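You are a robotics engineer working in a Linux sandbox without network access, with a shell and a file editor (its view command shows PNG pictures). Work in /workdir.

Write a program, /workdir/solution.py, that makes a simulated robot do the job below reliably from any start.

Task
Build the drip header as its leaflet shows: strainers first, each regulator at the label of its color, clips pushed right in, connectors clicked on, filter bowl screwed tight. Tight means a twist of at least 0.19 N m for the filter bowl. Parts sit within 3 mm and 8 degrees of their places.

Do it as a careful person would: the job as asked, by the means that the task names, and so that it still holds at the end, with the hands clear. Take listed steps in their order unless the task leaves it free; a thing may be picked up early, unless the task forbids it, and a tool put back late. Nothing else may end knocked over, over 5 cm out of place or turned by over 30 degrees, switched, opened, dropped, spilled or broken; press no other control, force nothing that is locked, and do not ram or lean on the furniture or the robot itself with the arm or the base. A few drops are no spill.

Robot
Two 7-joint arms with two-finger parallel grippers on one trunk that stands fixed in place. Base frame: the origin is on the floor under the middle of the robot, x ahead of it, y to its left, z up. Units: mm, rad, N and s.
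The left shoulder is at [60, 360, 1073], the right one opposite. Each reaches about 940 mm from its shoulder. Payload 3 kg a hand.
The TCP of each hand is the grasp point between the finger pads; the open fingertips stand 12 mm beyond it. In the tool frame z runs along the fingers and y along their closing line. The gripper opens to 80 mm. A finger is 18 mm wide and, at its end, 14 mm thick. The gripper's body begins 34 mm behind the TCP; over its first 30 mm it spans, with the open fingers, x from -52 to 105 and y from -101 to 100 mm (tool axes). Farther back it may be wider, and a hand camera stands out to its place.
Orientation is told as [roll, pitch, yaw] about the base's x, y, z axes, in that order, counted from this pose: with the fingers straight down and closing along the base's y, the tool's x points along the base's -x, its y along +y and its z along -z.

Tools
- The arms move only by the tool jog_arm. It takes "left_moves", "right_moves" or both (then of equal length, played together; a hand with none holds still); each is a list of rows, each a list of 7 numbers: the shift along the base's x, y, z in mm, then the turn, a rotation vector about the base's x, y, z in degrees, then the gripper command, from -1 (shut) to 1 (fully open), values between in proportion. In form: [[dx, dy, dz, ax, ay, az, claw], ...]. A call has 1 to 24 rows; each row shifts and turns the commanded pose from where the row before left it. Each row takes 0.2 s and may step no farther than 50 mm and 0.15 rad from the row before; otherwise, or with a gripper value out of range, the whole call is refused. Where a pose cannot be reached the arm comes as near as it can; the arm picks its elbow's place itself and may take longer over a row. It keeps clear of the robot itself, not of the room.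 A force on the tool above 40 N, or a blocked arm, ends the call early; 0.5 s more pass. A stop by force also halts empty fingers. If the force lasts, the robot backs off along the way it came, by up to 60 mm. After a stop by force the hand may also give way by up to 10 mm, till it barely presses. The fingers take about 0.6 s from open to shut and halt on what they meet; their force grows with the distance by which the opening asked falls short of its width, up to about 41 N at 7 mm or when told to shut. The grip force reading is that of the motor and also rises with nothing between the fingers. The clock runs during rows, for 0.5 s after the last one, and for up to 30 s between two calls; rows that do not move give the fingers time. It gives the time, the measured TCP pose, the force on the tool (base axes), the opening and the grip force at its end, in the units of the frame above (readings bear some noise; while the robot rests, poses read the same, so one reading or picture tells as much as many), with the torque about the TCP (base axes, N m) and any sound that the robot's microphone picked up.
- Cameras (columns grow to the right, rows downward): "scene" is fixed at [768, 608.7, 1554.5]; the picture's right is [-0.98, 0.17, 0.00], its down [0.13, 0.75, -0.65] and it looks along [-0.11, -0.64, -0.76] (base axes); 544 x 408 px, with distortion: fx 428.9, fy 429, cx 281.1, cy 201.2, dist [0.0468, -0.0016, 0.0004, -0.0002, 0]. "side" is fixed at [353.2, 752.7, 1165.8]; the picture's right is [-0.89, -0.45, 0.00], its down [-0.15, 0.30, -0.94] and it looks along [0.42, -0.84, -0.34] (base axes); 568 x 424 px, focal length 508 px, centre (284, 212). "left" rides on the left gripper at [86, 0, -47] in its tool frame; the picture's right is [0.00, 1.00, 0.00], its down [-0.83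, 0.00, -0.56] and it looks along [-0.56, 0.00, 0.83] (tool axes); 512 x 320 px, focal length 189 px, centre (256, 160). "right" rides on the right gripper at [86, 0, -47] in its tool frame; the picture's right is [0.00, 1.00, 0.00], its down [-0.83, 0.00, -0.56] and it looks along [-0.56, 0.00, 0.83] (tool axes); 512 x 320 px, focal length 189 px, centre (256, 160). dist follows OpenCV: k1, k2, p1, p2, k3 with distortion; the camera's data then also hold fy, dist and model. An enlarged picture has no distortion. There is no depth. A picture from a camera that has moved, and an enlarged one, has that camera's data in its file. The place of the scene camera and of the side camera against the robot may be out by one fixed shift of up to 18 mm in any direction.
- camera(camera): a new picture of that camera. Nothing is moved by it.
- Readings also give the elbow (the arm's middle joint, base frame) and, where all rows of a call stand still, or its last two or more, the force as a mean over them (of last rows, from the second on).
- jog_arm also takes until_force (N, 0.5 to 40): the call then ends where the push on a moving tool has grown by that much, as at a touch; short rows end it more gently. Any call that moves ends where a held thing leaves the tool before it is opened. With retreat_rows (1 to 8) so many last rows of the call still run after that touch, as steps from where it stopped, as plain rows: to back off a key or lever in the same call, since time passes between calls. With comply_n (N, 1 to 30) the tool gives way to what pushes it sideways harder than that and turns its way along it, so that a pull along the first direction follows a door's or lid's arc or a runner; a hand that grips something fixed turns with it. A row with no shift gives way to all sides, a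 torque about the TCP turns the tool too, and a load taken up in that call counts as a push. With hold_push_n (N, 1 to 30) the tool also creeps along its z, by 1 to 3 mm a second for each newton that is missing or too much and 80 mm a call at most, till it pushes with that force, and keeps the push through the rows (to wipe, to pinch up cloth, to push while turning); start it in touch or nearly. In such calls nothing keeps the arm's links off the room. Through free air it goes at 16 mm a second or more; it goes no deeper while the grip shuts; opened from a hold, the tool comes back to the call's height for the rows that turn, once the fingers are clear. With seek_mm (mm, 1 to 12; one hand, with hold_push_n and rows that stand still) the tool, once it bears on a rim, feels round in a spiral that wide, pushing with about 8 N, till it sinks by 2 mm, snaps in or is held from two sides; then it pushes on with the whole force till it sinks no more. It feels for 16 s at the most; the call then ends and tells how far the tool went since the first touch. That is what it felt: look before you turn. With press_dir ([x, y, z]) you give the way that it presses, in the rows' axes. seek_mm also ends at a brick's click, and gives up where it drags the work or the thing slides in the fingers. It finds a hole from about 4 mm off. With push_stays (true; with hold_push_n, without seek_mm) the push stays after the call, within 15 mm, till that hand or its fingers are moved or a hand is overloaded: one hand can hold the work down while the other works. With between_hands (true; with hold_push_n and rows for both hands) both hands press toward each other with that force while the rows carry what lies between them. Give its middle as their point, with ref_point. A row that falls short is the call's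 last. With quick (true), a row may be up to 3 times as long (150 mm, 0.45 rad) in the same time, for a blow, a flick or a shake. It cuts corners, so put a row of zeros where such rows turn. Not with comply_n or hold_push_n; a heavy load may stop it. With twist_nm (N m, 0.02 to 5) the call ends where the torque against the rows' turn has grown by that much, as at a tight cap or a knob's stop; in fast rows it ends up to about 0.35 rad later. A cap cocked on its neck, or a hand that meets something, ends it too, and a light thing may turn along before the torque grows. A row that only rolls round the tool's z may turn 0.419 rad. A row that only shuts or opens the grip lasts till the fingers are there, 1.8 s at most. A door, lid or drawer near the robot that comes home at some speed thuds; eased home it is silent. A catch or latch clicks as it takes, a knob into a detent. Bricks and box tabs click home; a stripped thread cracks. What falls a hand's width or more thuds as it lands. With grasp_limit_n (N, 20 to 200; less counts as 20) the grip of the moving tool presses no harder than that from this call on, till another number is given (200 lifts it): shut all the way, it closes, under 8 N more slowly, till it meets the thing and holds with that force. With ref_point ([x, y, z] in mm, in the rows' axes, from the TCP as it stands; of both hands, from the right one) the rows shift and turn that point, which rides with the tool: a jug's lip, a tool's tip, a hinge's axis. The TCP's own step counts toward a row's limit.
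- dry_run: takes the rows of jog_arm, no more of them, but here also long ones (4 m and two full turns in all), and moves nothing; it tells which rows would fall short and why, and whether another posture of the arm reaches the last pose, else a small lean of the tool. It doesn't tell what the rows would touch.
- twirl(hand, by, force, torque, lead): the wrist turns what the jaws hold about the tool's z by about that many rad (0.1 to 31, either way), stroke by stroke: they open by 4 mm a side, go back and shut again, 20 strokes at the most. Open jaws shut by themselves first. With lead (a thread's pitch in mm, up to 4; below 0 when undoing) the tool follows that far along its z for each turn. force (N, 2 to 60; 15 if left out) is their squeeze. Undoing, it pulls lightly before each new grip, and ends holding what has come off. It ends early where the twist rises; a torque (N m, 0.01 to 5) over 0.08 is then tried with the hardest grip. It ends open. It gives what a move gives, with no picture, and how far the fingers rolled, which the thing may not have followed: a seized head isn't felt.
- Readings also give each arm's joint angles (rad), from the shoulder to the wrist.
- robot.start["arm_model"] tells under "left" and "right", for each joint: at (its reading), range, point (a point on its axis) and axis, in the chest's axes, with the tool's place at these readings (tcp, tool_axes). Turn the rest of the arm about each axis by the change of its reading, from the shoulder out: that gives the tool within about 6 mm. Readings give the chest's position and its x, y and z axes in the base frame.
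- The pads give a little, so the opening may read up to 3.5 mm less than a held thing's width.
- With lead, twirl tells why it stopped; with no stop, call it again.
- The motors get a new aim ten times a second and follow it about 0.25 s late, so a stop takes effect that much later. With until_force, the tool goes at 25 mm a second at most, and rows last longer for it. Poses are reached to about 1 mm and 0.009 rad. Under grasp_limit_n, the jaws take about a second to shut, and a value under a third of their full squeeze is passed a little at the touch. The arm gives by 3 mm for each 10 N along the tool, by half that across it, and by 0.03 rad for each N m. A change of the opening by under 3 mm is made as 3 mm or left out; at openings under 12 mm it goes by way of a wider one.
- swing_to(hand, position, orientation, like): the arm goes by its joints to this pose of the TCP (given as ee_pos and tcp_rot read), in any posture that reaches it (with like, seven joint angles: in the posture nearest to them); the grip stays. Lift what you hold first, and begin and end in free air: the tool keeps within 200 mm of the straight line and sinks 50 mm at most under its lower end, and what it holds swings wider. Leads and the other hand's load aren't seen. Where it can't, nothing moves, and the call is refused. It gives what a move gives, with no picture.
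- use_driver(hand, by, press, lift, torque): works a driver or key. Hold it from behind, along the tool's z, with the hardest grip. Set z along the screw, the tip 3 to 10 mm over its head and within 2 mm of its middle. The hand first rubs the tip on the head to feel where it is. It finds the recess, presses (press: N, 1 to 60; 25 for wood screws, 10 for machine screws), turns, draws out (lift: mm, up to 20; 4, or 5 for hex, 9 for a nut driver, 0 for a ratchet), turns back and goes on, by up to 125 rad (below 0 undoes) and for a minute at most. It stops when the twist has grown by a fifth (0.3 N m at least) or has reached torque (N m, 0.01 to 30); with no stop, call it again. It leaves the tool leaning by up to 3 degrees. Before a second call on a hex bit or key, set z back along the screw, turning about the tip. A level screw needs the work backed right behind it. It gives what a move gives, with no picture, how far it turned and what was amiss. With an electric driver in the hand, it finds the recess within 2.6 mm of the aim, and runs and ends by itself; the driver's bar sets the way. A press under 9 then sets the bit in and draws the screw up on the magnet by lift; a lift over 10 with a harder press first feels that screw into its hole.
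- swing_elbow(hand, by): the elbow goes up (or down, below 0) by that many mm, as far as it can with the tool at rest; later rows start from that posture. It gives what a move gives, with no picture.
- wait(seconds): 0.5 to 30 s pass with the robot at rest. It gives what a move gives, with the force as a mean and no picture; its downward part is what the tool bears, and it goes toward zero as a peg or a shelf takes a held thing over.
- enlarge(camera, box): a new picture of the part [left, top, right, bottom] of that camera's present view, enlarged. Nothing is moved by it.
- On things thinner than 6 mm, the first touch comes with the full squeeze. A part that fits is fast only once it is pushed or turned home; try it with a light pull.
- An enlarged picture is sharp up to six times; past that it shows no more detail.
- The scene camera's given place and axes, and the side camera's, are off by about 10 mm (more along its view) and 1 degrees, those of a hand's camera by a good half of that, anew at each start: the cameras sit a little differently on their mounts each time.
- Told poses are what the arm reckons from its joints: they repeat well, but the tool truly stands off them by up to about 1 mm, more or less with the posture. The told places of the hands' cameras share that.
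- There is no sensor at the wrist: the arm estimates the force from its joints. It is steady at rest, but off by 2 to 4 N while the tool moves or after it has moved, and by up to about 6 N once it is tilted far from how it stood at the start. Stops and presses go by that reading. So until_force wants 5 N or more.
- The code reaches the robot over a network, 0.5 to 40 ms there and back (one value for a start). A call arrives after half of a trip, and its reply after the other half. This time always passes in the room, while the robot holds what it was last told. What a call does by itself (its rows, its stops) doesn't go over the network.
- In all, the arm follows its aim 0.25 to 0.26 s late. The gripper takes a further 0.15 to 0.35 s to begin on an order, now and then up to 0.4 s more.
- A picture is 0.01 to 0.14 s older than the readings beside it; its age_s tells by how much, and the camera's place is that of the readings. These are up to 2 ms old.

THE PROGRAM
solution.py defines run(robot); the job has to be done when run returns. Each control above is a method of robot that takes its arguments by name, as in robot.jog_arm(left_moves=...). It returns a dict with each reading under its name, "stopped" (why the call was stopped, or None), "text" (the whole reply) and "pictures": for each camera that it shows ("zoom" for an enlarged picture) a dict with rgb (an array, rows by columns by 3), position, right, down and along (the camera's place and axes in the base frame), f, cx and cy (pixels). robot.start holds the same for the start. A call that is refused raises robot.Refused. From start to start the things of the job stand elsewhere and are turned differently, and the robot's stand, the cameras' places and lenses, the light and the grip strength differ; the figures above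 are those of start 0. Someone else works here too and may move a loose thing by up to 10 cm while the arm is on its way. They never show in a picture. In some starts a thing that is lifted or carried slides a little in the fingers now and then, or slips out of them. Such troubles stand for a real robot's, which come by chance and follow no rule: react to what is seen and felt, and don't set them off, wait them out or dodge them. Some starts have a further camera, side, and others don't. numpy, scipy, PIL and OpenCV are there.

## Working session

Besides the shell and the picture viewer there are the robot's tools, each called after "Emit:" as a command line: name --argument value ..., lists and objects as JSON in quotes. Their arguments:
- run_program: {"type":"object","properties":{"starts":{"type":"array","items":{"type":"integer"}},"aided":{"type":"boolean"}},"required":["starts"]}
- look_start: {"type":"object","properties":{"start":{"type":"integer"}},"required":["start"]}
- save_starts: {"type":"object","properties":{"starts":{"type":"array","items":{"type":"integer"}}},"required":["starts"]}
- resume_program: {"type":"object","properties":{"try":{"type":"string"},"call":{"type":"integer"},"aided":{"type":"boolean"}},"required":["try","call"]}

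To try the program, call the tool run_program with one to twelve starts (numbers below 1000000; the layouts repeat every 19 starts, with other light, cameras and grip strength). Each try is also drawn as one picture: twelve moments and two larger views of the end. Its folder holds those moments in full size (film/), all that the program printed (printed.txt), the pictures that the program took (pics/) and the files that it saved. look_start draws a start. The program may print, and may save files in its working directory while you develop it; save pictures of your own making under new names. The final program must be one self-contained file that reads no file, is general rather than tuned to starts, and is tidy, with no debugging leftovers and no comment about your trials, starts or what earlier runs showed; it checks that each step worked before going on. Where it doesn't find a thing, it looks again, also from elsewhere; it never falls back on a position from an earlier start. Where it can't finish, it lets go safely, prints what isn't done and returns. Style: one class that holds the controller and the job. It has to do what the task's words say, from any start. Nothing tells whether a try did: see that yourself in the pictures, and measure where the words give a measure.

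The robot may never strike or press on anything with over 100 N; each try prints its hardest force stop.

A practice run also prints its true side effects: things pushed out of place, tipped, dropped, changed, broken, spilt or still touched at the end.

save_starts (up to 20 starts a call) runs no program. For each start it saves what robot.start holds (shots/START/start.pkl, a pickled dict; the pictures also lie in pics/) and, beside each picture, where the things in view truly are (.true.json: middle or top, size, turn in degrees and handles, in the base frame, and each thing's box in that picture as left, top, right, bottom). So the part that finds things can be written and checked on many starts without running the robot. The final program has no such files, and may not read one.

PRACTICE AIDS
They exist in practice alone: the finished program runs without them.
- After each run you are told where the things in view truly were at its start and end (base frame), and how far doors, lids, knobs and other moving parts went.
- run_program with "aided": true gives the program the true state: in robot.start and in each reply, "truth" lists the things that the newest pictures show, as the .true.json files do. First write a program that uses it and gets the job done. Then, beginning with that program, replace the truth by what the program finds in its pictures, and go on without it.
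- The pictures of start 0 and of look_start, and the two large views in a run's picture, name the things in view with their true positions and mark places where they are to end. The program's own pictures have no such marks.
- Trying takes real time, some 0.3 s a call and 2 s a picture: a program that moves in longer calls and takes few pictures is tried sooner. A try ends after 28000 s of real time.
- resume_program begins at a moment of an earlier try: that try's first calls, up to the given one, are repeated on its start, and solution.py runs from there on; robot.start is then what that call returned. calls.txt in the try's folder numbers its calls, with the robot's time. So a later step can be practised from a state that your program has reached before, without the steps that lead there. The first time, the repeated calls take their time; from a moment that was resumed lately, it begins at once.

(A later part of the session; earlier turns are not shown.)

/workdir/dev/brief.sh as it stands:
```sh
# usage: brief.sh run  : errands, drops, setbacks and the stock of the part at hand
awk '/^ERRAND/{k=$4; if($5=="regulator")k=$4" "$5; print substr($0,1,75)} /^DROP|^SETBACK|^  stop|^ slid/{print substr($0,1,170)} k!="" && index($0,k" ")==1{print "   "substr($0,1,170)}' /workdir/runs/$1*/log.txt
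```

Emit:
run_program --starts '[136,137,138,139,140,141,142,143,144,145,146,147]'

```text
start 136: the program ran to its end; ended at 1272 s after 628 calls; force stops 0; side effects: none; picture: runs/060_start136/film.png
truly, at the start (base frame, mm): mesh strainer middle [559.0, -2.0, 769.0], turned 85.0 degrees; green flow regulator middle [830.0, -415.0, 777.0], turned 43.0 degrees; locking clip middle [642.0, 52.0, 749.0], turned 106.0 degrees; mesh strainer middle [612.0, 115.0, 769.0], turned -74.0 degrees; red flow regulator middle [723.0, -368.0, 781.0], turned -90.0 degrees; locking clip middle [614.0, -72.0, 749.0], turned 16.0 degrees; mesh strainer middle [661.0, 130.0, 769.0], turned 36.0 degrees; yellow flow regulator middle [786.0, -326.0, 777.0], turned 54.0 degrees; locking clip middle [643.0, -144.0, 749.0], turned -79.0 degrees; mesh strainer middle [689.0, 214.0, 769.0], turned -107.0 degrees; blue flow regulator middle [723.0, -432.0, 781.0], turned -90.0 degrees; locking clip middle [595.0, -198.0, 749.0], turned -104.0 degrees; filter screen middle [679.0, -50.0, 770.0], turned -3.0 degrees; hose connector middle [681.0, -253.0, 753.0], turned 7.0 degrees; hose connector middle [648.0, -343.0, 753.0], turned 107.0 degrees; hose connector middle [581.0, -370.0, 753.0], turned -131.0 degrees
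truly, at the end (base frame, mm): mesh strainer middle [775.0, -185.0, 813.0], turned -122.0 degrees; green flow regulator middle [775.0, -56.0, 840.0], turned 73.0 degrees; locking clip middle [763.0, -120.0, 825.0], turned -89.0 degrees; mesh strainer middle [775.0, -120.0, 813.0], turned 102.0 degrees; red flow regulator middle [775.0, -120.0, 840.0], turned -83.0 degrees; locking clip middle [763.0, -185.0, 825.0], turned -90.0 degrees; mesh strainer middle [775.0, -250.0, 813.0], turned 13.0 degrees; yellow flow regulator middle [776.0, -185.0, 840.0], turned -73.0 degrees; locking clip middle [763.0, -250.0, 825.0], turned -90.0 degrees; mesh strainer middle [775.0, -55.0, 813.0], turned 53.0 degrees; blue flow regulator middle [775.0, -250.0, 840.0], turned 109.0 degrees; locking clip middle [763.0, -56.0, 825.0], turned -89.0 degrees; filter screen middle [775.0, 35.0, 838.0], turned 7.0 degrees; hose connector middle [775.0, -250.0, 881.0], turned -160.0 degrees; hose connector middle [776.0, -185.0, 881.0], turned -157.0 degrees; hose connector middle [775.0, -120.0, 881.0], turned 98.0 degrees
Setback: the connector is not where it was
The drip header is built.

start 137: the program ran to its end; ended at 1421 s after 703 calls; force stops 0; side effects: none; picture: runs/060_start137/film.png
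truly, at the start (base frame, mm): mesh strainer middle [692.0, 186.0, 769.0], turned -60.0 degrees; green flow regulator middle [802.0, -534.0, 777.0], turned -48.0 degrees; locking clip middle [659.0, 39.0, 749.0], turned 134.0 degrees; mesh strainer middle [659.0, 105.0, 769.0], turned 164.0 degrees; red flow regulator middle [705.0, -322.0, 777.0], turned 153.0 degrees; locking clip middle [592.0, -51.0, 749.0], turned 169.0 degrees; mesh strainer middle [574.0, 115.0, 769.0], turned -70.0 degrees; yellow flow regulator middle [763.0, -326.0, 777.0], turned 111.0 degrees; locking clip middle [662.0, -112.0, 749.0], turned -16.0 degrees; mesh strainer middle [650.0, 268.0, 769.0], turned -118.0 degrees; blue flow regulator middle [601.0, -526.0, 777.0], turned 104.0 degrees; locking clip middle [669.0, -199.0, 749.0], turned -6.0 degrees; filter screen middle [804.0, 308.0, 770.0], turned 122.0 degrees; hose connector middle [589.0, -217.0, 753.0], turned 96.0 degrees; hose connector middle [625.0, -291.0, 753.0], turned -21.0 degrees; hose connector middle [603.0, -435.0, 753.0], turned -178.0 degrees
truly, at the end (base frame, mm): mesh strainer middle [776.0, -185.0, 813.0], turned -92.0 degrees; green flow regulator middle [775.0, -55.0, 840.0], turned -8.0 degrees; locking clip middle [763.0, -120.0, 825.0], turned -91.0 degrees; mesh strainer middle [775.0, -120.0, 813.0], turned 154.0 degrees; red flow regulator middle [775.0, -120.0, 840.0], turned -15.0 degrees; locking clip middle [762.0, -250.0, 825.0], turned -91.0 degrees; mesh strainer middle [775.0, -55.0, 813.0], turned 108.0 degrees; yellow flow regulator middle [776.0, -185.0, 840.0], turned -3.0 degrees; locking clip middle [763.0, -55.0, 825.0], turned -90.0 degrees; mesh strainer middle [775.0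, -251.0, 813.0], turned -148.0 degrees; blue flow regulator middle [776.0, -250.0, 840.0], turned -53.0 degrees; locking clip middle [763.0, -185.0, 825.0], turned -89.0 degrees; filter screen middle [775.0, 35.0, 838.0], turned 99.0 degrees; hose connector middle [776.0, -250.0, 881.0], turned -162.0 degrees; hose connector middle [775.0, -55.0, 881.0], turned 99.0 degrees; hose connector middle [776.0, -185.0, 881.0], turned -161.0 degrees
Setback: the right arm was stopped: stopped in row 4 (right hand): the held thing left the tool; the commanded pose is now the measured one
Setback: the connector is not where it was
The drip header is built.

start 138: the program ran to its end; ended at 1465 s after 712 calls; force stops 0; side effects: none; picture: runs/060_start138/film.png
truly, at the start (base frame, mm): mesh strainer middle [618.0, 148.0, 769.0], turned -48.0 degrees; green flow regulator middle [877.0, -350.0, 777.0], turned 45.0 degrees; locking clip middle [683.0, 108.0, 749.0], turned 50.0 degrees; mesh strainer middle [630.0, 190.0, 769.0], turned 167.0 degrees; red flow regulator middle [723.0, -268.0, 781.0], turned -90.0 degrees; locking clip middle [655.0, 43.0, 749.0], turned 75.0 degrees; mesh strainer middle [739.0, 317.0, 769.0], turned 166.0 degrees; yellow flow regulator middle [787.0, -268.0, 781.0], turned -90.0 degrees; locking clip middle [608.0, -42.0, 749.0], turned 140.0 degrees; mesh strainer middle [715.0, 265.0, 769.0], turned 94.0 degrees; blue flow regulator middle [723.0, -332.0, 781.0], turned -90.0 degrees; locking clip middle [571.0, -169.0, 749.0], turned 165.0 degrees; filter screen middle [730.0, 416.0, 770.0], turned 21.0 degrees; hose connector middle [641.0, -120.0, 753.0], turned 127.0 degrees; hose connector middle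 [636.0, -220.0, 753.0], turned 0.0 degrees; hose connector middle [585.0, -284.0, 753.0], turned -141.0 degrees
truly, at the end (base frame, mm): mesh strainer middle [776.0, -20.0, 813.0], turned 121.0 degrees; green flow regulator middle [775.0, 45.0, 840.0], turned 59.0 degrees; locking clip middle [763.0, -150.0, 825.0], turned -89.0 degrees; mesh strainer middle [775.0, 45.0, 813.0], turned 159.0 degrees; red flow regulator middle [775.0, -20.0, 840.0], turned -75.0 degrees; locking clip middle [763.0, -85.0, 825.0], turned -90.0 degrees; mesh strainer middle [775.0, -150.0, 813.0], turned -141.0 degrees; yellow flow regulator middle [775.0, -85.0, 840.0], turned 45.0 degrees; locking clip middle [762.0, 45.0, 825.0], turned -92.0 degrees; mesh strainer middle [776.0, -85.0, 813.0], turned -142.0 degrees; blue flow regulator middle [776.0, -150.0, 840.0], turned 99.0 degrees; locking clip middle [762.0, -19.0, 825.0], turned -91.0 degrees; filter screen middle [774.0, 135.0, 838.0], turned 172.0 degrees; hose connector middle [775.0, -85.0, 881.0], turned 80.0 degrees; hose connector middle [776.0, -150.0, 881.0], turned 162.0 degrees; hose connector middle [775.0, 45.0, 881.0], turned 79.0 degrees
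Setback: the connector is not where it was
The drip header is built.

start 139: the program ran to its end; ended at 1325 s after 637 calls; force stops 0; side effects: none; picture: runs/060_start139/film.png
truly, at the start (base frame, mm): mesh strainer middle [608.0, 152.0, 769.0], turned -108.0 degrees; green flow regulator middle [871.0, -425.0, 777.0], turned -10.0 degrees; locking clip middle [659.0, 80.0, 749.0], turned -110.0 degrees; mesh strainer middle [675.0, 201.0, 769.0], turned -93.0 degrees; red flow regulator middle [735.0, -263.0, 767.0], turned 144.0 degrees; locking clip middle [645.0, 12.0, 749.0], turned -149.0 degrees; mesh strainer middle [751.0, 182.0, 769.0], turned 159.0 degrees; yellow flow regulator middle [825.0, -340.0, 777.0], turned -47.0 degrees; locking clip middle [682.0, -77.0, 749.0], turned 170.0 degrees; mesh strainer middle [613.0, 246.0, 769.0], turned 148.0 degrees; blue flow regulator middle [769.0, -483.0, 754.0], turned -176.0 degrees; locking clip middle [617.0, -147.0, 749.0], turned -93.0 degrees; filter screen middle [930.0, 279.0, 770.0], turned -176.0 degrees; hose connector middle [585.0, -248.0, 753.0], turned 63.0 degrees; hose connector middle [681.0, -286.0, 753.0], turned 22.0 degrees; hose connector middle [640.0, -383.0, 753.0], turned -82.0 degrees
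truly, at the end (base frame, mm): mesh strainer middle [774.0, -70.0, 813.0], turned 65.0 degrees; green flow regulator middle [775.0, -5.0, 840.0], turned 16.0 degrees; locking clip middle [763.0, -4.0, 825.0], turned -91.0 degrees; mesh strainer middle [775.0, -5.0, 813.0], turned -115.0 degrees; red flow regulator middle [775.0, -70.0, 840.0], turned 76.0 degrees; locking clip middle [763.0, -200.0, 825.0], turned -90.0 degrees; mesh strainer middle [775.0, -135.0, 813.0], turned -103.0 degrees; yellow flow regulator middle [775.0, -135.0, 840.0], turned -27.0 degrees; locking clip middle [763.0, -135.0, 825.0], turned -90.0 degrees; mesh strainer middle [775.0, -201.0, 813.0], turned 117.0 degrees; blue flow regulator middle [776.0, -200.0, 840.0], turned -57.0 degrees; locking clip middle [762.0, -69.0, 825.0], turned -91.0 degrees; filter screen middle [775.0, 85.0, 838.0], turned 165.0 degrees; hose connector middle [775.0, -5.0, 881.0], turned 91.0 degrees; hose connector middle [775.0, -70.0, 881.0], turned -161.0 degrees; hose connector middle [776.0, -200.0, 881.0], turned -170.0 degrees
Setback: the clip is not where it was
Setback: the left arm was stopped: stopped in row 22 (left hand): the held thing left the tool; the commanded pose is now the measured one
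The drip header is built.

start 140: the program ran to its end; ended at 1570 s after 752 calls; force stops 2, the hardest at 40 N; side effects: none; picture: runs/060_start140/film.png
truly, at the start (base frame, mm): mesh strainer middle [577.0, 65.0, 769.0], turned 155.0 degrees; green flow regulator middle [814.0, -459.0, 777.0], turned -102.0 degrees; locking clip middle [643.0, 77.0, 749.0], turned -134.0 degrees; mesh strainer middle [751.0, 236.0, 769.0], turned -88.0 degrees; red flow regulator middle [723.0, -318.0, 781.0], turned -90.0 degrees; locking clip middle [616.0, -11.0, 749.0], turned -98.0 degrees; mesh strainer middle [613.0, 172.0, 769.0], turned -89.0 degrees; yellow flow regulator middle [864.0, -251.0, 754.0], turned -21.0 degrees; locking clip middle [588.0, -73.0, 749.0], turned 2.0 degrees; mesh strainer middle [702.0, 260.0, 769.0], turned 139.0 degrees; blue flow regulator middle [748.0, -477.0, 754.0], turned -2.0 degrees; locking clip middle [587.0, -165.0, 749.0], turned 35.0 degrees; filter screen middle [831.0, 331.0, 770.0], turned -171.0 degrees; hose connector middle [671.0, -156.0, 753.0], turned -56.0 degrees; hose connector middle [640.0, -291.0, 753.0], turned -3.0 degrees; hose connector middle [583.0, -258.0, 753.0], turned 179.0 degrees
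truly, at the end (base frame, mm): mesh strainer middle [776.0, -199.0, 813.0], turned -16.0 degrees; green flow regulator middle [775.0, -5.0, 840.0], turned -71.0 degrees; locking clip middle [763.0, -200.0, 825.0], turned -89.0 degrees; mesh strainer middle [775.0, -135.0, 813.0], turned -125.0 degrees; red flow regulator middle [775.0, -70.0, 840.0], turned -68.0 degrees; locking clip middle [762.0, -135.0, 825.0], turned -91.0 degrees; mesh strainer middle [774.0, -5.0, 813.0], turned 90.0 degrees; yellow flow regulator middle [774.0, -135.0, 840.0], turned 89.0 degrees; locking clip middle [763.0, -70.0, 825.0], turned -90.0 degrees; mesh strainer middle [775.0, -69.0, 813.0], turned -74.0 degrees; blue flow regulator middle [775.0, -200.0, 840.0], turned 178.0 degrees; locking clip middle [762.0, -4.0, 825.0], turned -91.0 degrees; filter screen middle [775.0, 85.0, 838.0], turned 124.0 degrees; hose connector middle [776.0, -5.0, 881.0], turned 53.0 degrees; hose connector middle [775.0, -200.0, 881.0], turned -160.0 degrees; hose connector middle [775.0, -70.0, 881.0], turned 89.0 degrees
Setback: the right arm was stopped: stopped in row 10 (right hand): the held thing left the tool; the commanded pose is now the measured one
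Setback: the right arm was stopped: stopped in row 5 (right hand): the held thing left the tool; the commanded pose is now the measured one
The drip header is built.

start 141: the program ran to its end; ended at 1530 s after 738 calls; force stops 0; side effects: none; picture: runs/060_start141/film.png
truly, at the start (base frame, mm): mesh strainer middle [632.0, 220.0, 769.0], turned -131.0 degrees; green flow regulator middle [925.0, -331.0, 777.0], turned -29.0 degrees; locking clip middle [706.0, 192.0, 749.0], turned -168.0 degrees; mesh strainer middle [677.0, 329.0, 769.0], turned -1.0 degrees; red flow regulator middle [773.0, -218.0, 781.0], turned -90.0 degrees; locking clip middle [646.0, 123.0, 749.0], turned -179.0 degrees; mesh strainer middle [739.0, 297.0, 769.0], turned -161.0 degrees; yellow flow regulator middle [837.0, -218.0, 781.0], turned -90.0 degrees; locking clip middle [699.0, 1.0, 749.0], turned 134.0 degrees; mesh strainer middle [742.0, 436.0, 769.0], turned -47.0 degrees; blue flow regulator middle [773.0, -282.0, 781.0], turned -90.0 degrees; locking clip middle [658.0, -107.0, 749.0], turned 65.0 degrees; filter screen middle [655.0, 387.0, 770.0], turned -102.0 degrees; hose connector middle [684.0, -162.0, 753.0], turned -93.0 degrees; hose connector middle [689.0, -223.0, 753.0], turned -162.0 degrees; hose connector middle [656.0, -300.0, 753.0], turned -34.0 degrees
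truly, at the end (base frame, mm): mesh strainer middle [825.0, -35.0, 813.0], turned -158.0 degrees; green flow regulator middle [825.0, 95.0, 840.0], turned -27.0 degrees; locking clip middle [813.0, 30.0, 825.0], turned -89.0 degrees; mesh strainer middle [826.0, 30.0, 813.0], turned 165.0 degrees; red flow regulator middle [825.0, 30.0, 840.0], turned -65.0 degrees; locking clip middle [813.0, -101.0, 825.0], turned -89.0 degrees; mesh strainer middle [825.0, 95.0, 813.0], turned 49.0 degrees; yellow flow regulator middle [825.0, -35.0, 840.0], turned -2.0 degrees; locking clip middle [812.0, 95.0, 825.0], turned -88.0 degrees; mesh strainer middle [825.0, -100.0, 813.0], turned 33.0 degrees; blue flow regulator middle [825.0, -100.0, 840.0], turned -78.0 degrees; locking clip middle [812.0, -35.0, 825.0], turned -90.0 degrees; filter screen middle [824.0, 185.0, 838.0], turned -24.0 degrees; hose connector middle [825.0, -100.0, 881.0], turned 82.0 degrees; hose connector middle [825.0, 95.0, 881.0], turned 105.0 degrees; hose connector middle [825.0, 30.0, 881.0], turned 129.0 degrees
Setback: the left arm was stopped: stopped in row 16 (left hand): the held thing left the tool; the commanded pose is now the measured one
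Setback: the left arm was stopped: stopped in row 4 (left hand): the held thing left the tool; the commanded pose is now the measured one
The drip header is built.

start 142: the program ran to its end; ended at 1348 s after 655 calls; force stops 0; side effects: none; picture: runs/060_start142/film.png
truly, at the start (base frame, mm): mesh strainer middle [602.0, 183.0, 769.0], turned -132.0 degrees; green flow regulator middle [838.0, -361.0, 777.0], turned -139.0 degrees; locking clip middle [663.0, 72.0, 749.0], turned 48.0 degrees; mesh strainer middle [606.0, 238.0, 769.0], turned -101.0 degrees; red flow regulator middle [723.0, -268.0, 781.0], turned -90.0 degrees; locking clip middle [573.0, 30.0, 749.0], turned -132.0 degrees; mesh strainer middle [684.0, 288.0, 769.0], turned -173.0 degrees; yellow flow regulator middle [757.0, -224.0, 777.0], turned 177.0 degrees; locking clip middle [595.0, -37.0, 749.0], turned -70.0 degrees; mesh strainer middle [581.0, 362.0, 769.0], turned 95.0 degrees; blue flow regulator middle [723.0, -332.0, 781.0], turned -90.0 degrees; locking clip middle [579.0, -174.0, 749.0], turned 44.0 degrees; filter screen middle [889.0, 360.0, 770.0], turned 53.0 degrees; hose connector middle [681.0, -97.0, 753.0], turned -36.0 degrees; hose connector middle [631.0, -244.0, 753.0], turned -177.0 degrees; hose connector middle [657.0, -353.0, 753.0], turned 80.0 degrees
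truly, at the end (base frame, mm): mesh strainer middle [775.0, -20.0, 813.0], turned 39.0 degrees; green flow regulator middle [774.0, 45.0, 840.0], turned -139.0 degrees; locking clip middle [762.0, 46.0, 825.0], turned -92.0 degrees; mesh strainer middle [775.0, -150.0, 813.0], turned -80.0 degrees; red flow regulator middle [775.0, -20.0, 840.0], turned -74.0 degrees; locking clip middle [762.0, -85.0, 825.0], turned -92.0 degrees; mesh strainer middle [776.0, -85.0, 813.0], turned -18.0 degrees; yellow flow regulator middle [775.0, -85.0, 840.0], turned 77.0 degrees; locking clip middle [763.0, -151.0, 825.0], turned -89.0 degrees; mesh strainer middle [775.0, 45.0, 813.0], turned -102.0 degrees; blue flow regulator middle [775.0, -151.0, 840.0], turned 96.0 degrees; locking clip middle [763.0, -20.0, 825.0], turned -92.0 degrees; filter screen middle [775.0, 135.0, 838.0], turned 29.0 degrees; hose connector middle [775.0, -151.0, 881.0], turned 44.0 degrees; hose connector middle [775.0, -85.0, 881.0], turned -161.0 degrees; hose connector middle [775.0, 45.0, 881.0], turned 100.0 degrees
Setback: the right arm was stopped: stopped in row 18 (right hand): the held thing left the tool; the commanded pose is now the measured one
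The drip header is built.

start 143: the program ran to its end; ended at 1198 s after 585 calls; force stops 0; side effects: none; picture: runs/060_start143/film.png
truly, at the start (base frame, mm): mesh strainer middle [671.0, 54.0, 769.0], turned 41.0 degrees; green flow regulator middle [874.0, -347.0, 777.0], turned -27.0 degrees; locking clip middle [604.0, 111.0, 749.0], turned -35.0 degrees; mesh strainer middle [621.0, 182.0, 769.0], turned -95.0 degrees; red flow regulator middle [691.0, -271.0, 777.0], turned -19.0 degrees; locking clip middle [601.0, 40.0, 749.0], turned -81.0 degrees; mesh strainer middle [703.0, 339.0, 769.0], turned -75.0 degrees; yellow flow regulator middle [763.0, -226.0, 777.0], turned 57.0 degrees; locking clip middle [644.0, -40.0, 749.0], turned 68.0 degrees; mesh strainer middle [726.0, 432.0, 769.0], turned 128.0 degrees; blue flow regulator middle [723.0, -332.0, 781.0], turned -90.0 degrees; locking clip middle [650.0, -114.0, 749.0], turned -100.0 degrees; filter screen middle [666.0, 154.0, 770.0], turned 16.0 degrees; hose connector middle [620.0, -170.0, 753.0], turned 11.0 degrees; hose connector middle [558.0, -258.0, 753.0], turned 80.0 degrees; hose connector middle [657.0, -346.0, 762.0], turned -60.0 degrees
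truly, at the end (base frame, mm): mesh strainer middle [775.0, 45.0, 813.0], turned 41.0 degrees; green flow regulator middle [775.0, 45.0, 840.0], turned -16.0 degrees; locking clip middle [763.0, -20.0, 825.0], turned -90.0 degrees; mesh strainer middle [775.0, -20.0, 813.0], turned 70.0 degrees; red flow regulator middle [775.0, -20.0, 840.0], turned -9.0 degrees; locking clip middle [762.0, 45.0, 825.0], turned -90.0 degrees; mesh strainer middle [776.0, -150.0, 813.0], turned 17.0 degrees; yellow flow regulator middle [775.0, -85.0, 840.0], turned -49.0 degrees; locking clip middle [763.0, -150.0, 825.0], turned -90.0 degrees; mesh strainer middle [775.0, -84.0, 813.0], turned -49.0 degrees; blue flow regulator middle [776.0, -150.0, 840.0], turned 93.0 degrees; locking clip middle [763.0, -85.0, 825.0], turned -90.0 degrees; filter screen middle [775.0, 135.0, 838.0], turned -164.0 degrees; hose connector middle [775.0, 45.0, 881.0], turned 101.0 degrees; hose connector middle [776.0, -150.0, 881.0], turned -159.0 degrees; hose connector middle [775.0, -20.0, 881.0], turned 129.0 degrees
The drip header is built.

start 144: the program ran to its end; ended at 1512 s after 726 calls; force stops 1, the hardest at 40 N; side effects: none; picture: runs/060_start144/film.png
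truly, at the start (base frame, mm): mesh strainer middle [640.0, 7.0, 769.0], turned 75.0 degrees; green flow regulator middle [874.0, -320.0, 777.0], turned -34.0 degrees; locking clip middle [697.0, 135.0, 749.0], turned 171.0 degrees; mesh strainer middle [722.0, 218.0, 769.0], turned -118.0 degrees; red flow regulator middle [773.0, -268.0, 781.0], turned -90.0 degrees; locking clip middle [711.0, 74.0, 749.0], turned -96.0 degrees; mesh strainer middle [722.0, 342.0, 769.0], turned 162.0 degrees; yellow flow regulator middle [837.0, -210.0, 777.0], turned -148.0 degrees; locking clip middle [717.0, -7.0, 749.0], turned 7.0 degrees; mesh strainer middle [672.0, 251.0, 769.0], turned 5.0 degrees; blue flow regulator middle [848.0, -421.0, 777.0], turned -176.0 degrees; locking clip middle [691.0, -165.0, 749.0], turned -96.0 degrees; filter screen middle [626.0, 241.0, 770.0], turned 88.0 degrees; hose connector middle [604.0, -136.0, 753.0], turned -114.0 degrees; hose connector middle [713.0, -242.0, 762.0], turned -92.0 degrees; hose connector middle [629.0, -236.0, 753.0], turned 14.0 degrees
truly, at the end (base frame, mm): mesh strainer middle [825.0, -21.0, 813.0], turned -52.0 degrees; green flow regulator middle [825.0, 45.0, 840.0], turned -21.0 degrees; locking clip middle [813.0, -85.0, 825.0], turned -90.0 degrees; mesh strainer middle [825.0, 45.0, 813.0], turned -12.0 degrees; red flow regulator middle [825.0, -20.0, 840.0], turned -77.0 degrees; locking clip middle [813.0, -150.0, 825.0], turned -90.0 degrees; mesh strainer middle [826.0, -85.0, 813.0], turned 36.0 degrees; yellow flow regulator middle [825.0, -86.0, 840.0], turned 150.0 degrees; locking clip middle [813.0, 46.0, 825.0], turned -90.0 degrees; mesh strainer middle [825.0, -150.0, 813.0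], turned -30.0 degrees; blue flow regulator middle [825.0, -150.0, 840.0], turned -161.0 degrees; locking clip middle [813.0, -20.0, 825.0], turned -90.0 degrees; filter screen middle [824.0, 135.0, 838.0], turned -95.0 degrees; hose connector middle [825.0, -86.0, 881.0], turned 91.0 degrees; hose connector middle [825.0, -20.0, 881.0], turned 91.0 degrees; hose connector middle [825.0, -150.0, 881.0], turned -178.0 degrees
Setback: the left arm was stopped: stopped in row 8 (left hand): the held thing left the tool; the commanded pose is now the measured one
Setback: the right arm was stopped: stopped in row 5 (right hand): the held thing left the tool; the commanded pose is now the measured one
The drip header is built.

start 145: the program ran to its end; ended at 1727 s after 656 calls; force stops 0; side effects: none; picture: runs/060_start145/film.png
truly, at the start (base frame, mm): mesh strainer middle [630.0, 278.0, 769.0], turned -111.0 degrees; green flow regulator middle [872.0, -181.0, 777.0], turned -103.0 degrees; locking clip middle [673.0, 250.0, 749.0], turned 175.0 degrees; mesh strainer middle [735.0, 280.0, 769.0], turned -89.0 degrees; red flow regulator middle [773.0, -118.0, 781.0], turned -90.0 degrees; locking clip middle [700.0, 167.0, 749.0], turned -99.0 degrees; mesh strainer middle [827.0, 470.0, 769.0], turned -77.0 degrees; yellow flow regulator middle [773.0, -72.0, 754.0], turned -108.0 degrees; locking clip middle [706.0, 115.0, 749.0], turned 89.0 degrees; mesh strainer middle [634.0, 411.0, 769.0], turned 50.0 degrees; blue flow regulator middle [799.0, -322.0, 777.0], turned 150.0 degrees; locking clip middle [719.0, 43.0, 749.0], turned 6.0 degrees; filter screen middle [716.0, 345.0, 770.0], turned -178.0 degrees; hose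 connector middle [647.0, 66.0, 753.0], turned -78.0 degrees; hose connector middle [722.0, -55.0, 753.0], turned 173.0 degrees; hose connector middle [673.0, -134.0, 753.0], turned 90.0 degrees
truly, at the end (base frame, mm): mesh strainer middle [825.0, 130.0, 813.0], turned 71.0 degrees; green flow regulator middle [826.0, 195.0, 840.0], turned -64.0 degrees; locking clip middle [673.0, 250.0, 749.0], turned 175.0 degrees; mesh strainer middle [825.0, 65.0, 813.0], turned -124.0 degrees; red flow regulator middle [825.0, 131.0, 840.0], turned -85.0 degrees; locking clip middle [700.0, 167.0, 749.0], turned -99.0 degrees; mesh strainer middle [826.0, 195.0, 813.0], turned -14.0 degrees; yellow flow regulator middle [773.0, -72.0, 754.0], turned -108.0 degrees; locking clip middle [706.0, 115.0, 749.0], turned 89.0 degrees; mesh strainer middle [825.0, -1.0, 813.0], turned -150.0 degrees; blue flow regulator middle [825.0, 0.0, 840.0], turned 172.0 degrees; locking clip middle [722.0, 13.0, 749.0], turned 3.0 degrees; filter screen middle [716.0, 345.0, 770.0], turned -178.0 degrees; hose connector middle [647.0, 66.0, 753.0], turned -78.0 degrees; hose connector middle [722.0, -55.0, 753.0], turned 173.0 degrees; hose connector middle [673.0, -134.0, 753.0], turned 90.0 degrees
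Setback: something is in the way of the connector
Setback: no yellow regulator was found that can be taken to its place
Setback: no yellow regulator was found that can be taken to its place
Setback: no yellow regulator was found that can be taken to its place
Setback: no yellow regulator was found that can be taken to its place
Setback: no yellow regulator was found that can be taken to its place
Setback: no yellow regulator was found that can be taken to its place
Setback: no yellow regulator was found that can be taken to its place
Setback: no yellow regulator was found that can be taken to its place
Setback: no yellow regulator was found that can be taken to its place
Setback: no yellow regulator was found that can be taken to its place
Setback: no yellow regulator was found that can be taken to its place
Setback: no yellow regulator was found that can be taken to its place
Setback: no yellow regulator was found that can be taken to its place
Setback: no yellow regulator was found that can be taken to its place
Not done, as the work does not get on. Still to mount: yellow regulator, clip, clip, clip, clip, connector, connector, connector, connector, screen, bowl. The bowl is not screwed tight.

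start 146: the program ran to its end; ended at 1173 s after 585 calls; force stops 0; side effects: none; picture: runs/060_start146/film.png
truly, at the start (base frame, mm): mesh strainer middle [578.0, 133.0, 769.0], turned -64.0 degrees; green flow regulator middle [845.0, -456.0, 777.0], turned 134.0 degrees; locking clip middle [655.0, 55.0, 749.0], turned -34.0 degrees; mesh strainer middle [632.0, 155.0, 769.0], turned 136.0 degrees; red flow regulator middle [723.0, -318.0, 781.0], turned -90.0 degrees; locking clip middle [640.0, -19.0, 749.0], turned -110.0 degrees; mesh strainer middle [582.0, 194.0, 769.0], turned -128.0 degrees; yellow flow regulator middle [819.0, -379.0, 777.0], turned -103.0 degrees; locking clip middle [559.0, -69.0, 749.0], turned -28.0 degrees; mesh strainer middle [679.0, 372.0, 769.0], turned 67.0 degrees; blue flow regulator middle [785.0, -496.0, 777.0], turned -10.0 degrees; locking clip middle [652.0, -172.0, 749.0], turned -57.0 degrees; filter screen middle [695.0, 229.0, 770.0], turned -127.0 degrees; hose connector middle [642.0, -287.0, 753.0], turned 54.0 degrees; hose connector middle [638.0, -352.0, 753.0], turned 6.0 degrees; hose connector middle [587.0, -485.0, 753.0], turned -18.0 degrees
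truly, at the end (base frame, mm): mesh strainer middle [775.0, -70.0, 813.0], turned 111.0 degrees; green flow regulator middle [775.0, -5.0, 840.0], turned 90.0 degrees; locking clip middle [763.0, -70.0, 825.0], turned -91.0 degrees; mesh strainer middle [775.0, -200.0, 813.0], turned 109.0 degrees; red flow regulator middle [776.0, -70.0, 840.0], turned 100.0 degrees; locking clip middle [763.0, -200.0, 825.0], turned -90.0 degrees; mesh strainer middle [775.0, -5.0, 813.0], turned -156.0 degrees; yellow flow regulator middle [775.0, -135.0, 840.0], turned -77.0 degrees; locking clip middle [762.0, -5.0, 825.0], turned -90.0 degrees; mesh strainer middle [776.0, -135.0, 813.0], turned -148.0 degrees; blue flow regulator middle [776.0, -200.0, 840.0], turned 15.0 degrees; locking clip middle [762.0, -135.0, 825.0], turned -90.0 degrees; filter screen middle [775.0, 86.0, 838.0], turned -137.0 degrees; hose connector middle [776.0, -200.0, 881.0], turned -161.0 degrees; hose connector middle [775.0, -5.0, 881.0], turned 122.0 degrees; hose connector middle [776.0, -70.0, 881.0], turned -160.0 degrees
Setback: the bowl is not where it was
The drip header is built.

start 147: the program ran to its end; ended at 2291 s after 1074 calls; force stops 0; side effects: drip connector on the floor; picture: runs/060_start147/film.png
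truly, at the start (base frame, mm): mesh strainer middle [748.0, 128.0, 769.0], turned -1.0 degrees; green flow regulator middle [887.0, -332.0, 781.0], turned -90.0 degrees; locking clip middle [757.0, 194.0, 749.0], turned -11.0 degrees; mesh strainer middle [712.0, 249.0, 769.0], turned 168.0 degrees; red flow regulator middle [823.0, -268.0, 781.0], turned -90.0 degrees; locking clip middle [706.0, 26.0, 749.0], turned 74.0 degrees; mesh strainer middle [766.0, 314.0, 769.0], turned -111.0 degrees; yellow flow regulator middle [935.0, -230.0, 754.0], turned 180.0 degrees; locking clip middle [756.0, -33.0, 749.0], turned -84.0 degrees; mesh strainer middle [689.0, 403.0, 769.0], turned -69.0 degrees; blue flow regulator middle [839.0, -423.0, 777.0], turned 179.0 degrees; locking clip middle [682.0, -149.0, 749.0], turned -158.0 degrees; filter screen middle [677.0, 126.0, 770.0], turned -84.0 degrees; hose connector middle [779.0, -190.0, 753.0], turned -176.0 degrees; hose connector middle [705.0, -223.0, 753.0], turned -81.0 degrees; hose connector middle [716.0, -325.0, 753.0], turned 160.0 degrees
truly, at the end (base frame, mm): mesh strainer middle [875.0, -20.0, 813.0], turned -12.0 degrees; green flow regulator middle [875.0, 45.0, 840.0], turned -95.0 degrees; locking clip middle [862.0, 45.0, 825.0], turned -89.0 degrees; mesh strainer middle [875.0, -85.0, 813.0], turned 143.0 degrees; red flow regulator middle [875.0, -20.0, 840.0], turned -78.0 degrees; locking clip middle [862.0, -20.0, 825.0], turned -89.0 degrees; mesh strainer middle [875.0, -150.0, 813.0], turned -26.0 degrees; yellow flow regulator middle [875.0, -85.0, 840.0], turned 122.0 degrees; locking clip middle [862.0, -150.0, 825.0], turned -89.0 degrees; mesh strainer middle [875.0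, 45.0, 813.0], turned 87.0 degrees; blue flow regulator middle [876.0, -150.0, 840.0], turned -164.0 degrees; locking clip middle [862.0, -85.0, 825.0], turned -90.0 degrees; filter screen middle [677.0, 126.0, 770.0], turned -84.0 degrees; hose connector middle [875.0, 45.0, 881.0], turned 90.0 degrees; hose connector middle [875.0, -20.0, 881.0], turned 103.0 degrees; hose connector middle [353.0, 29.0, 13.0], turned -157.0 degrees
Setback: the right arm was stopped: stopped in row 5 (right hand): the held thing left the tool; the commanded pose is now the measured one
Setback: the right arm was stopped: stopped in row 13 (right hand): the held thing left the tool; the commanded pose is now the measured one
Setback: the left arm was stopped: stopped in row 8 (left hand): the held thing left the tool; the commanded pose is now the measured one
Setback: no connector was found that can be taken to its place
Setback: no connector was found that can be taken to its place
Setback: no connector was found that can be taken to its place
Setback: no connector was found that can be taken to its place
Setback: no connector was found that can be taken to its place
Setback: no connector was found that can be taken to its place
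Setback: no connector was found that can be taken to its place
Setback: no connector was found that can be taken to its place
Setback: no connector was found that can be taken to its place
Setback: no connector was found that can be taken to its place
Setback: no connector was found that can be taken to its place
Setback: no connector was found that can be taken to its place
Setback: no connector was found that can be taken to its place
Setback: no connector was found that can be taken to its place
Setback: no connector was found that can be taken to its place
Not done, as the work does not get on. Still to mount: connector, screen, bowl. The bowl is not screwed tight.
```

```bash
cd /workdir; grep -v "^posture" runs/060_start145/log.txt | awk '/^ERRAND.*connector/{p=1} p' | head -42 | cut -c1-200; grep -v "^posture" runs/060_start145/log.txt | head -13 | cut -c1-200; echo; python3 dev/slips.py | grep ^060; sh dev/brief.sh 060_start147 | sed -n '13,32p'
```

```text
ERRAND 515.2 set_down connector right 6.0 [ 779.   -330.95  753.43] 44 [721.92 -55.58 757.93] [ 0. -0. -1.] [-0. -0. -1.]
 hover [-0.01  0.56 -1.16] [-0.    0.   -0.01] 0.69 0.97
 hover [ 0.07  0.69 -0.95] [ 0.    0.   -0.01] 0.76 0.98
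SETBACK 536.8 something is in the way of the connector
yellow regulator 1 [772. -72. 754.] 0.00 0.84/0.58
connector 4 [ 673. -134.  752.] 0.00 0.72/0.55 [647.  66. 753.] 0.00 0.70/0.55 [722. -55. 753.] 0.00 0.71/0.49 [ 659. -244.  753.] 0.00 0.66/0.50
bowl 1 [840. 407. 784.] 1.00 0.80/0.65
screen 1 [715. 346. 770.] 1.00 0.52/0.76
clip 4 [673. 250. 749.] 1.00 0.84/0.77 [701. 167. 749.] 1.00 0.73/0.74 [722.  13. 749.] 1.00 0.85/0.66 [706. 115. 749.] 1.00 0.72/0.73
SETBACK 595.1 no yellow regulator was found that can be taken to its place
yellow regulator 1 [771. -72. 754.] 0.00 0.82/0.62
connector 4 [647.  66. 753.] 0.00 0.68/0.59 [722. -55. 753.] 0.00 0.69/0.54 [ 658. -243.  752.] 0.00 0.70/0.52 [ 673. -134.  753.] 0.00 0.68/0.50
bowl 1 [841. 407. 783.] 1.00 0.74/0.67
screen 1 [716. 345. 770.] 1.00 0.72/0.78
clip 4 [673. 249. 749.] 1.00 0.89/0.82 [706. 115. 749.] 1.00 0.86/0.82 [700. 167. 749.] 1.00 0.80/0.77 [722.  13. 749.] 1.00 0.79/0.60
SETBACK 676.2 no yellow regulator was found that can be taken to its place
yellow regulator 1 [772. -72. 754.] 0.00 0.84/0.63
connector 4 [722. -55. 752.] 0.00 0.73/0.59 [647.  66. 753.] 0.00 0.69/0.59 [ 658. -243.  753.] 0.00 0.70/0.56 [ 673. -134.  752.] 0.00 0.70/0.52
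bowl 1 [841. 407. 783.] 1.00 0.66/0.64
screen 1 [716. 345. 770.] 1.00 0.69/0.78
clip 4 [673. 250. 748.] 1.00 0.80/0.80 [706. 115. 749.] 1.00 0.85/0.74 [700. 167. 749.] 1.00 0.77/0.77 [722.  13. 749.] 1.00 0.81/0.67
SETBACK 762.7 no yellow regulator was found that can be taken to its place
yellow regulator 1 [772. -72. 754.] 0.00 0.83/0.60
connector 4 [ 673. -134.  753.] 0.00 0.74/0.58 [647.  66. 753.] 0.00 0.68/0.57 [722. -56. 753.] 0.00 0.73/0.51 [ 659. -243.  753.] 0.00 0.67/0.53
bowl 1 [841. 407. 783.] 1.00 0.81/0.66
screen 1 [716. 346. 770.] 1.00 0.52/0.79
clip 4 [673. 250. 749.] 1.00 0.85/0.77 [701. 167. 749.] 1.00 0.76/0.79 [707. 115. 749.] 1.00 0.71/0.77 [722.  13. 749.] 1.00 0.87/0.69
SETBACK 850.9 no yellow regulator was found that can be taken to its place
yellow regulator 1 [772. -72. 754.] 0.00 0.83/0.64
connector 4 [722. -55. 752.] 0.00 0.73/0.60 [647.  66. 753.] 0.00 0.69/0.60 [ 658. -244.  752.] 0.00 0.69/0.55 [ 673. -134.  753.] 0.00 0.69/0.51
bowl 1 [841. 407. 783.] 1.00 0.74/0.67
screen 1 [716. 345. 770.] 1.00 0.73/0.79
clip 4 [673. 250. 749.] 1.00 0.85/0.80 [706. 115. 749.] 1.00 0.84/0.79 [700. 167. 748.] 1.00 0.79/0.76 [722.  13. 749.] 1.00 0.78/0.69
SETBACK 938.1 no yellow regulator was found that can be taken to its place
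yellow regulator 1 [772. -72. 754.] 0.00 0.85/0.64
connector 4 [647.  66. 753.] 0.00 0.69/0.59 [722. -55. 753.] 0.00 0.71/0.58 [ 658. -243.  753.] 0.00 0.68/0.57 [ 673. -134.  753.] 0.00 0.70/0.48
bowl 1 [841. 407. 784.] 1.00 0.67/0.66
screen 1 [716. 345. 770.] 1.00 0.70/0.78
clip 4 [673. 249. 749.] 1.00 0.76/0.83 [706. 115. 749.] 1.00 0.84/0.78 [700. 166. 749.] 1.00 0.77/0.79 [722.  13. 749.] 1.00 0.80/0.74
SETBACK 1023.9 no yellow regulator was found that can be taken to its place
yellow regulator 1 [772. -72. 754.] 0.00 0.84/0.59
connector 4 [ 673. -134.  753.] 0.00 0.72/0.55 [647.  66. 753.] 0.00 0.67/0.55 [722. -56. 753.] 0.00 0.71/0.48 [ 659. -244.  753.] 0.00 0.66/0.50
header left 11 [825.07 194.81 740.43] 0.84
header right 7 [824.06 195.   739.54] 0.79
('green', 'red', 'yellow', 'blue')
rack [ 804.03 -150.5   739.98] 0.68 0.59
green regulator 1 [ 872. -182.  778.] 1.00 0.72/0.63
red regulator 1 [ 773. -118.  781.] 1.00 0.61/0.65
yellow regulator 1 [772. -72. 754.] 0.00 0.83/0.65
blue regulator 1 [ 798. -322.  777.] 1.00 0.77/0.71
connector 4 [ 658. -244.  753.] 0.00 0.70/0.59 [722. -56. 752.] 0.00 0.72/0.57 [647.  66. 753.] 0.00 0.68/0.58 [ 673. -134.  753.] 0.00 0.70/0.56
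bowl 1 [840. 407. 783.] 1.00 0.68/0.70
screen 1 [716. 345. 770.] 1.00 0.70/0.79
clip 4 [706. 115. 748.] 1.00 0.84/0.81 [673. 249. 749.] 1.00 0.75/0.83 [700. 166. 748.] 1.00 0.77/0.81 [719.  43. 749.] 1.00 0.84/0.75
strainer 4 [736. 280. 769.] 1.00 0.67/0.69 [827. 470. 769.] 1.00 0.56/0.71 [630. 277. 769.] 1.00 0.58/0.68 [634. 411. 770.] 1.00 0.57/0.65

060_start137 set clip row 4 / 19 sighted 0 dist 77 at dx -99 dy -219 z 808 ->  [(673, -220)] [54] hx 776 True
060_start139 set clip row 22 / 22 sighted 0 dist 249 at dx -139 dy 187 z 787 ->  [(676, 180)] [40] hx 775 True
060_start140 ins regulator row 10 / 19 sighted 0 dist 169 at dx -84 dy -152 z 833 ->  [(696, -183)] [25] hx 775 True
060_start140 ins connector row 5 / 22 sighted 0 dist 107 at dx -161 dy -173 z 816 ->  [(653, 290), (611, -183)] [471, 4] hx 775 True
060_start141 ins clip row 16 / 24 sighted 0 dist 91 at dx -113 dy 14 z 809 ->  [(686, 77)] [41] hx 825 True
060_start141 set clip row 4 / 4 sighted 0 dist 81 at dx -140 dy -12 z 837 ->  [(605, 15)] [105] hx 825 True
060_start142 ins strainer row 18 / 18 sighted 0 dist 277 at dx -1 dy 0 z 899 ->  [(750, 59)] [29] hx 776 True
060_start144 ins strainer row 8 / 24 sighted 0 dist 126 at dx -84 dy 198 z 871 ->  [(763, 208)] [42] hx 824 True
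060_start144 ins connector row 5 / 5 sighted 0 dist 24 at dx -196 dy -277 z 781 ->  [(631, -227)] [5] hx 824 True
060_start147 ins connector row 5 / 5 sighted 0 dist 24 at dx -161 dy -374 z 781 ->  [] [] hx 875 False
060_start147 ins connector row 13 / 24 sighted 0 dist 220 at dx -85 dy -194 z 852 ->  [(732, -138)] [59] hx 875 False
060_start147 ins connector row 8 / 22 sighted 0 dist 140 at dx -85 dy -104 z 854 ->  [(1039, -156)] [267] hx 875 False
ERRAND 658.9 insert clip right 0.15 -195.0 11.6 [734.24 -35.24 757.1 ] [ 0.
ERRAND 698.8 insert clip right 0.22 -130.0 11.6 [ 673.58 -128.7   757.1 ] [
ERRAND 738.3 set_down clip right 3.09 [729.87 -49.92 740.3 ] 11.6 [726.48  
ERRAND 771.8 insert clip left 0.09 -65.0 11.6 [711.29 -39.38 757.22] [ 0.5 
ERRAND 814.1 set_down clip left 7.45 [730.   309.85 740.3 ] 23 [752.86 177.
ERRAND 840.1 insert clip left 0.2 0.0 11.6 [730.42 287.91 757.18] [ 0.01  0
ERRAND 879.1 insert connector right 0.72 -65.0 26.9 [ 714.03 -330.44  757.2
  stop 900.7 stopped in row 5 (right hand): the held thing left the tool; the commanded pose is now the measured one {} 5 [ 0.    0.    6.25  0.    0.    0.   -1.  ] [ 71
SETBACK 900.7 the right arm was stopped: stopped in row 5 (right hand): the held thing left the tool; the commanded pose is now the measured one
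   connector 4 [ 706. -223.  753.] 0.00 0.71/0.63 [ 779. -191.  753.] 0.00 0.71/0.62 [ 712. -326.  753.] 0.00 0.68/0.60 [ 785. -334.  753.] 0.00 0.77/0.52
ERRAND 967.6 insert connector right 1.9 -65.0 26.9 [ 711.09 -222.52  757.25
ERRAND 1023.6 insert connector right 6.04 0.0 26.9 [ 709.97 -330.72  757.25
  stop 1044.6 stopped in row 13 (right hand): the held thing left the tool; the commanded pose is now the measured one {} 24 [12.61 14.96 -0.03  1.15 -4.52 -0.97 -1.  ] [
SETBACK 1044.6 the right arm was stopped: stopped in row 13 (right hand): the held thing left the tool; the commanded pose is now the measured one
   connector 3 [ 779. -191.  752.] 0.00 0.72/0.66 [ 732. -138.  752.] 0.00 0.70/0.65 [ 785. -334.  752.] 0.00 0.78/0.57
ERRAND 1110.8 insert connector left 1.21 0.0 26.9 [ 733.21 -142.28  757.25]
  stop 1153.3 stopped in row 8 (left hand): the held thing left the tool; the commanded pose is now the measured one {} 22 [ 9.31 10.07 -0.29  3.39 -5.6  -4.11 -1.  ] [79
SETBACK 1153.3 the left arm was stopped: stopped in row 8 (left hand): the held thing left the tool; the commanded pose is now the measured one
   connector 3 [ 786. -333.  752.] 0.00 0.79/0.59 [ 780. -191.  753.] 0.00 0.69/0.62 [1039. -156.  754.] 0.21 0.24/0.49
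ERRAND 1218.3 set_down connector right 8.81 [741.    49.05 753.75] 44 [ 777
```

```bash
cd /workdir; grep -h "^posture" runs/060*/log.txt | python3 -c "
import sys,re,numpy as np
D=[]
for l in sys.stdin:
    a,b=[np.array(x.split(),float) for x in re.findall(r'\[([^\]]*)\]',l)]; D.append(abs(a[2]-b[2]))
print(len(D),np.sort(D)[-8:])"; grep -h "^  stop" runs/060_start14[04]/log.txt | grep -v "left the tool" | cut -c1-260; grep -B3 -A3 "40 N\|force on" runs/060_start140/log.txt | cut -c1-140 | head -30
```

```text
258 [0.65 0.71 0.73 0.74 0.75 0.75 2.26 2.3 ]
  stop 650.4 stopped in row 2 (right hand): the force on the tool passed its limit at 40 N (the readings are from after the stop); the commanded pose is now the me {'hold_push_n': 12, 'press_dir': [0.0, 0.0, -1.0]} 2 [-1.16 -3.78  0.1  -0.07  0.19 -0.09 -1.  ]
  stop 1377.6 stopped in row 5 (left hand): the force on the tool passed its limit at 40 N (the readings are from after the stop); the commanded pose is now the mea {'until_force': 8} 7 [-0.02 -0.06 -1.48 -0.01 -0.07 -0.   -1.  ] [775.2  85.1 872.6] [ 0.33 -0.
  stop 1322.4 stopped in row 5 (left hand): the force on the tool passed its limit at 40 N (the readings are from after the stop); the commanded pose is now the mea {'until_force': 8} 6 [-0.09  0.17 -1.35 -0.04 -0.06 -0.   -1.  ] [824.7 135.9 871.7] [ 0.38 -0.
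ERRAND 632.9 drag red regulator right 6.75 [ 661.06 -284.23  755.33] 0 [ 690.71 -183.54  783.88] [-0.16 -0.06 -0.98] [-0.16 -0.06 -0.98]
 hover [ 0.03 -0.46  0.86] [-0.03  0.01  0.  ] 0.76 0.93
 hover [ 0.12 -0.29  0.15] [-0.04  0.01  0.  ] 0.83 0.95
  stop 650.4 stopped in row 2 (right hand): the force on the tool passed its limit at 40 N (the readings are from after the stop); the comma
posture right [-0.74 -0.61  0.31  2.75  0.51  0.72 -0.81] [-0.38 -0.59 -0.07  2.77  0.18  0.65 -0.56]
posture left [-0.97 -0.67  0.53  2.73  0.69  0.8  -0.93] [-0.38 -0.59 -0.07  2.77  0.18  0.65 -0.56]
red regulator 1 [ 687. -201.  755.] 0.00 0.85/0.59
--
 grip 48.5 36.7
 held [ 0.75 -0.32 -0.31] [ 0.08 -0.59  0.02] 0.67 0.53
 base [0.34 0.02 0.08] 0.78
  stop 1377.6 stopped in row 5 (left hand): the force on the tool passed its limit at 40 N (the readings are from after the stop); the comma
 eased 1.62 [-0.4 -1.5  4.8]
 seated -0.2:0.53/0.89 1.4:0.49/0.86 6.3:0.42/0.77 15.2:0.26/0.66 [-0.56  0.5  -0.21] [ 0.01  0.01 -0.  ]
stroke 5.04 left 17 [ 0.34 -0.03 -0.94] [ 0.03 -0.34 -0.94] -0.34
```

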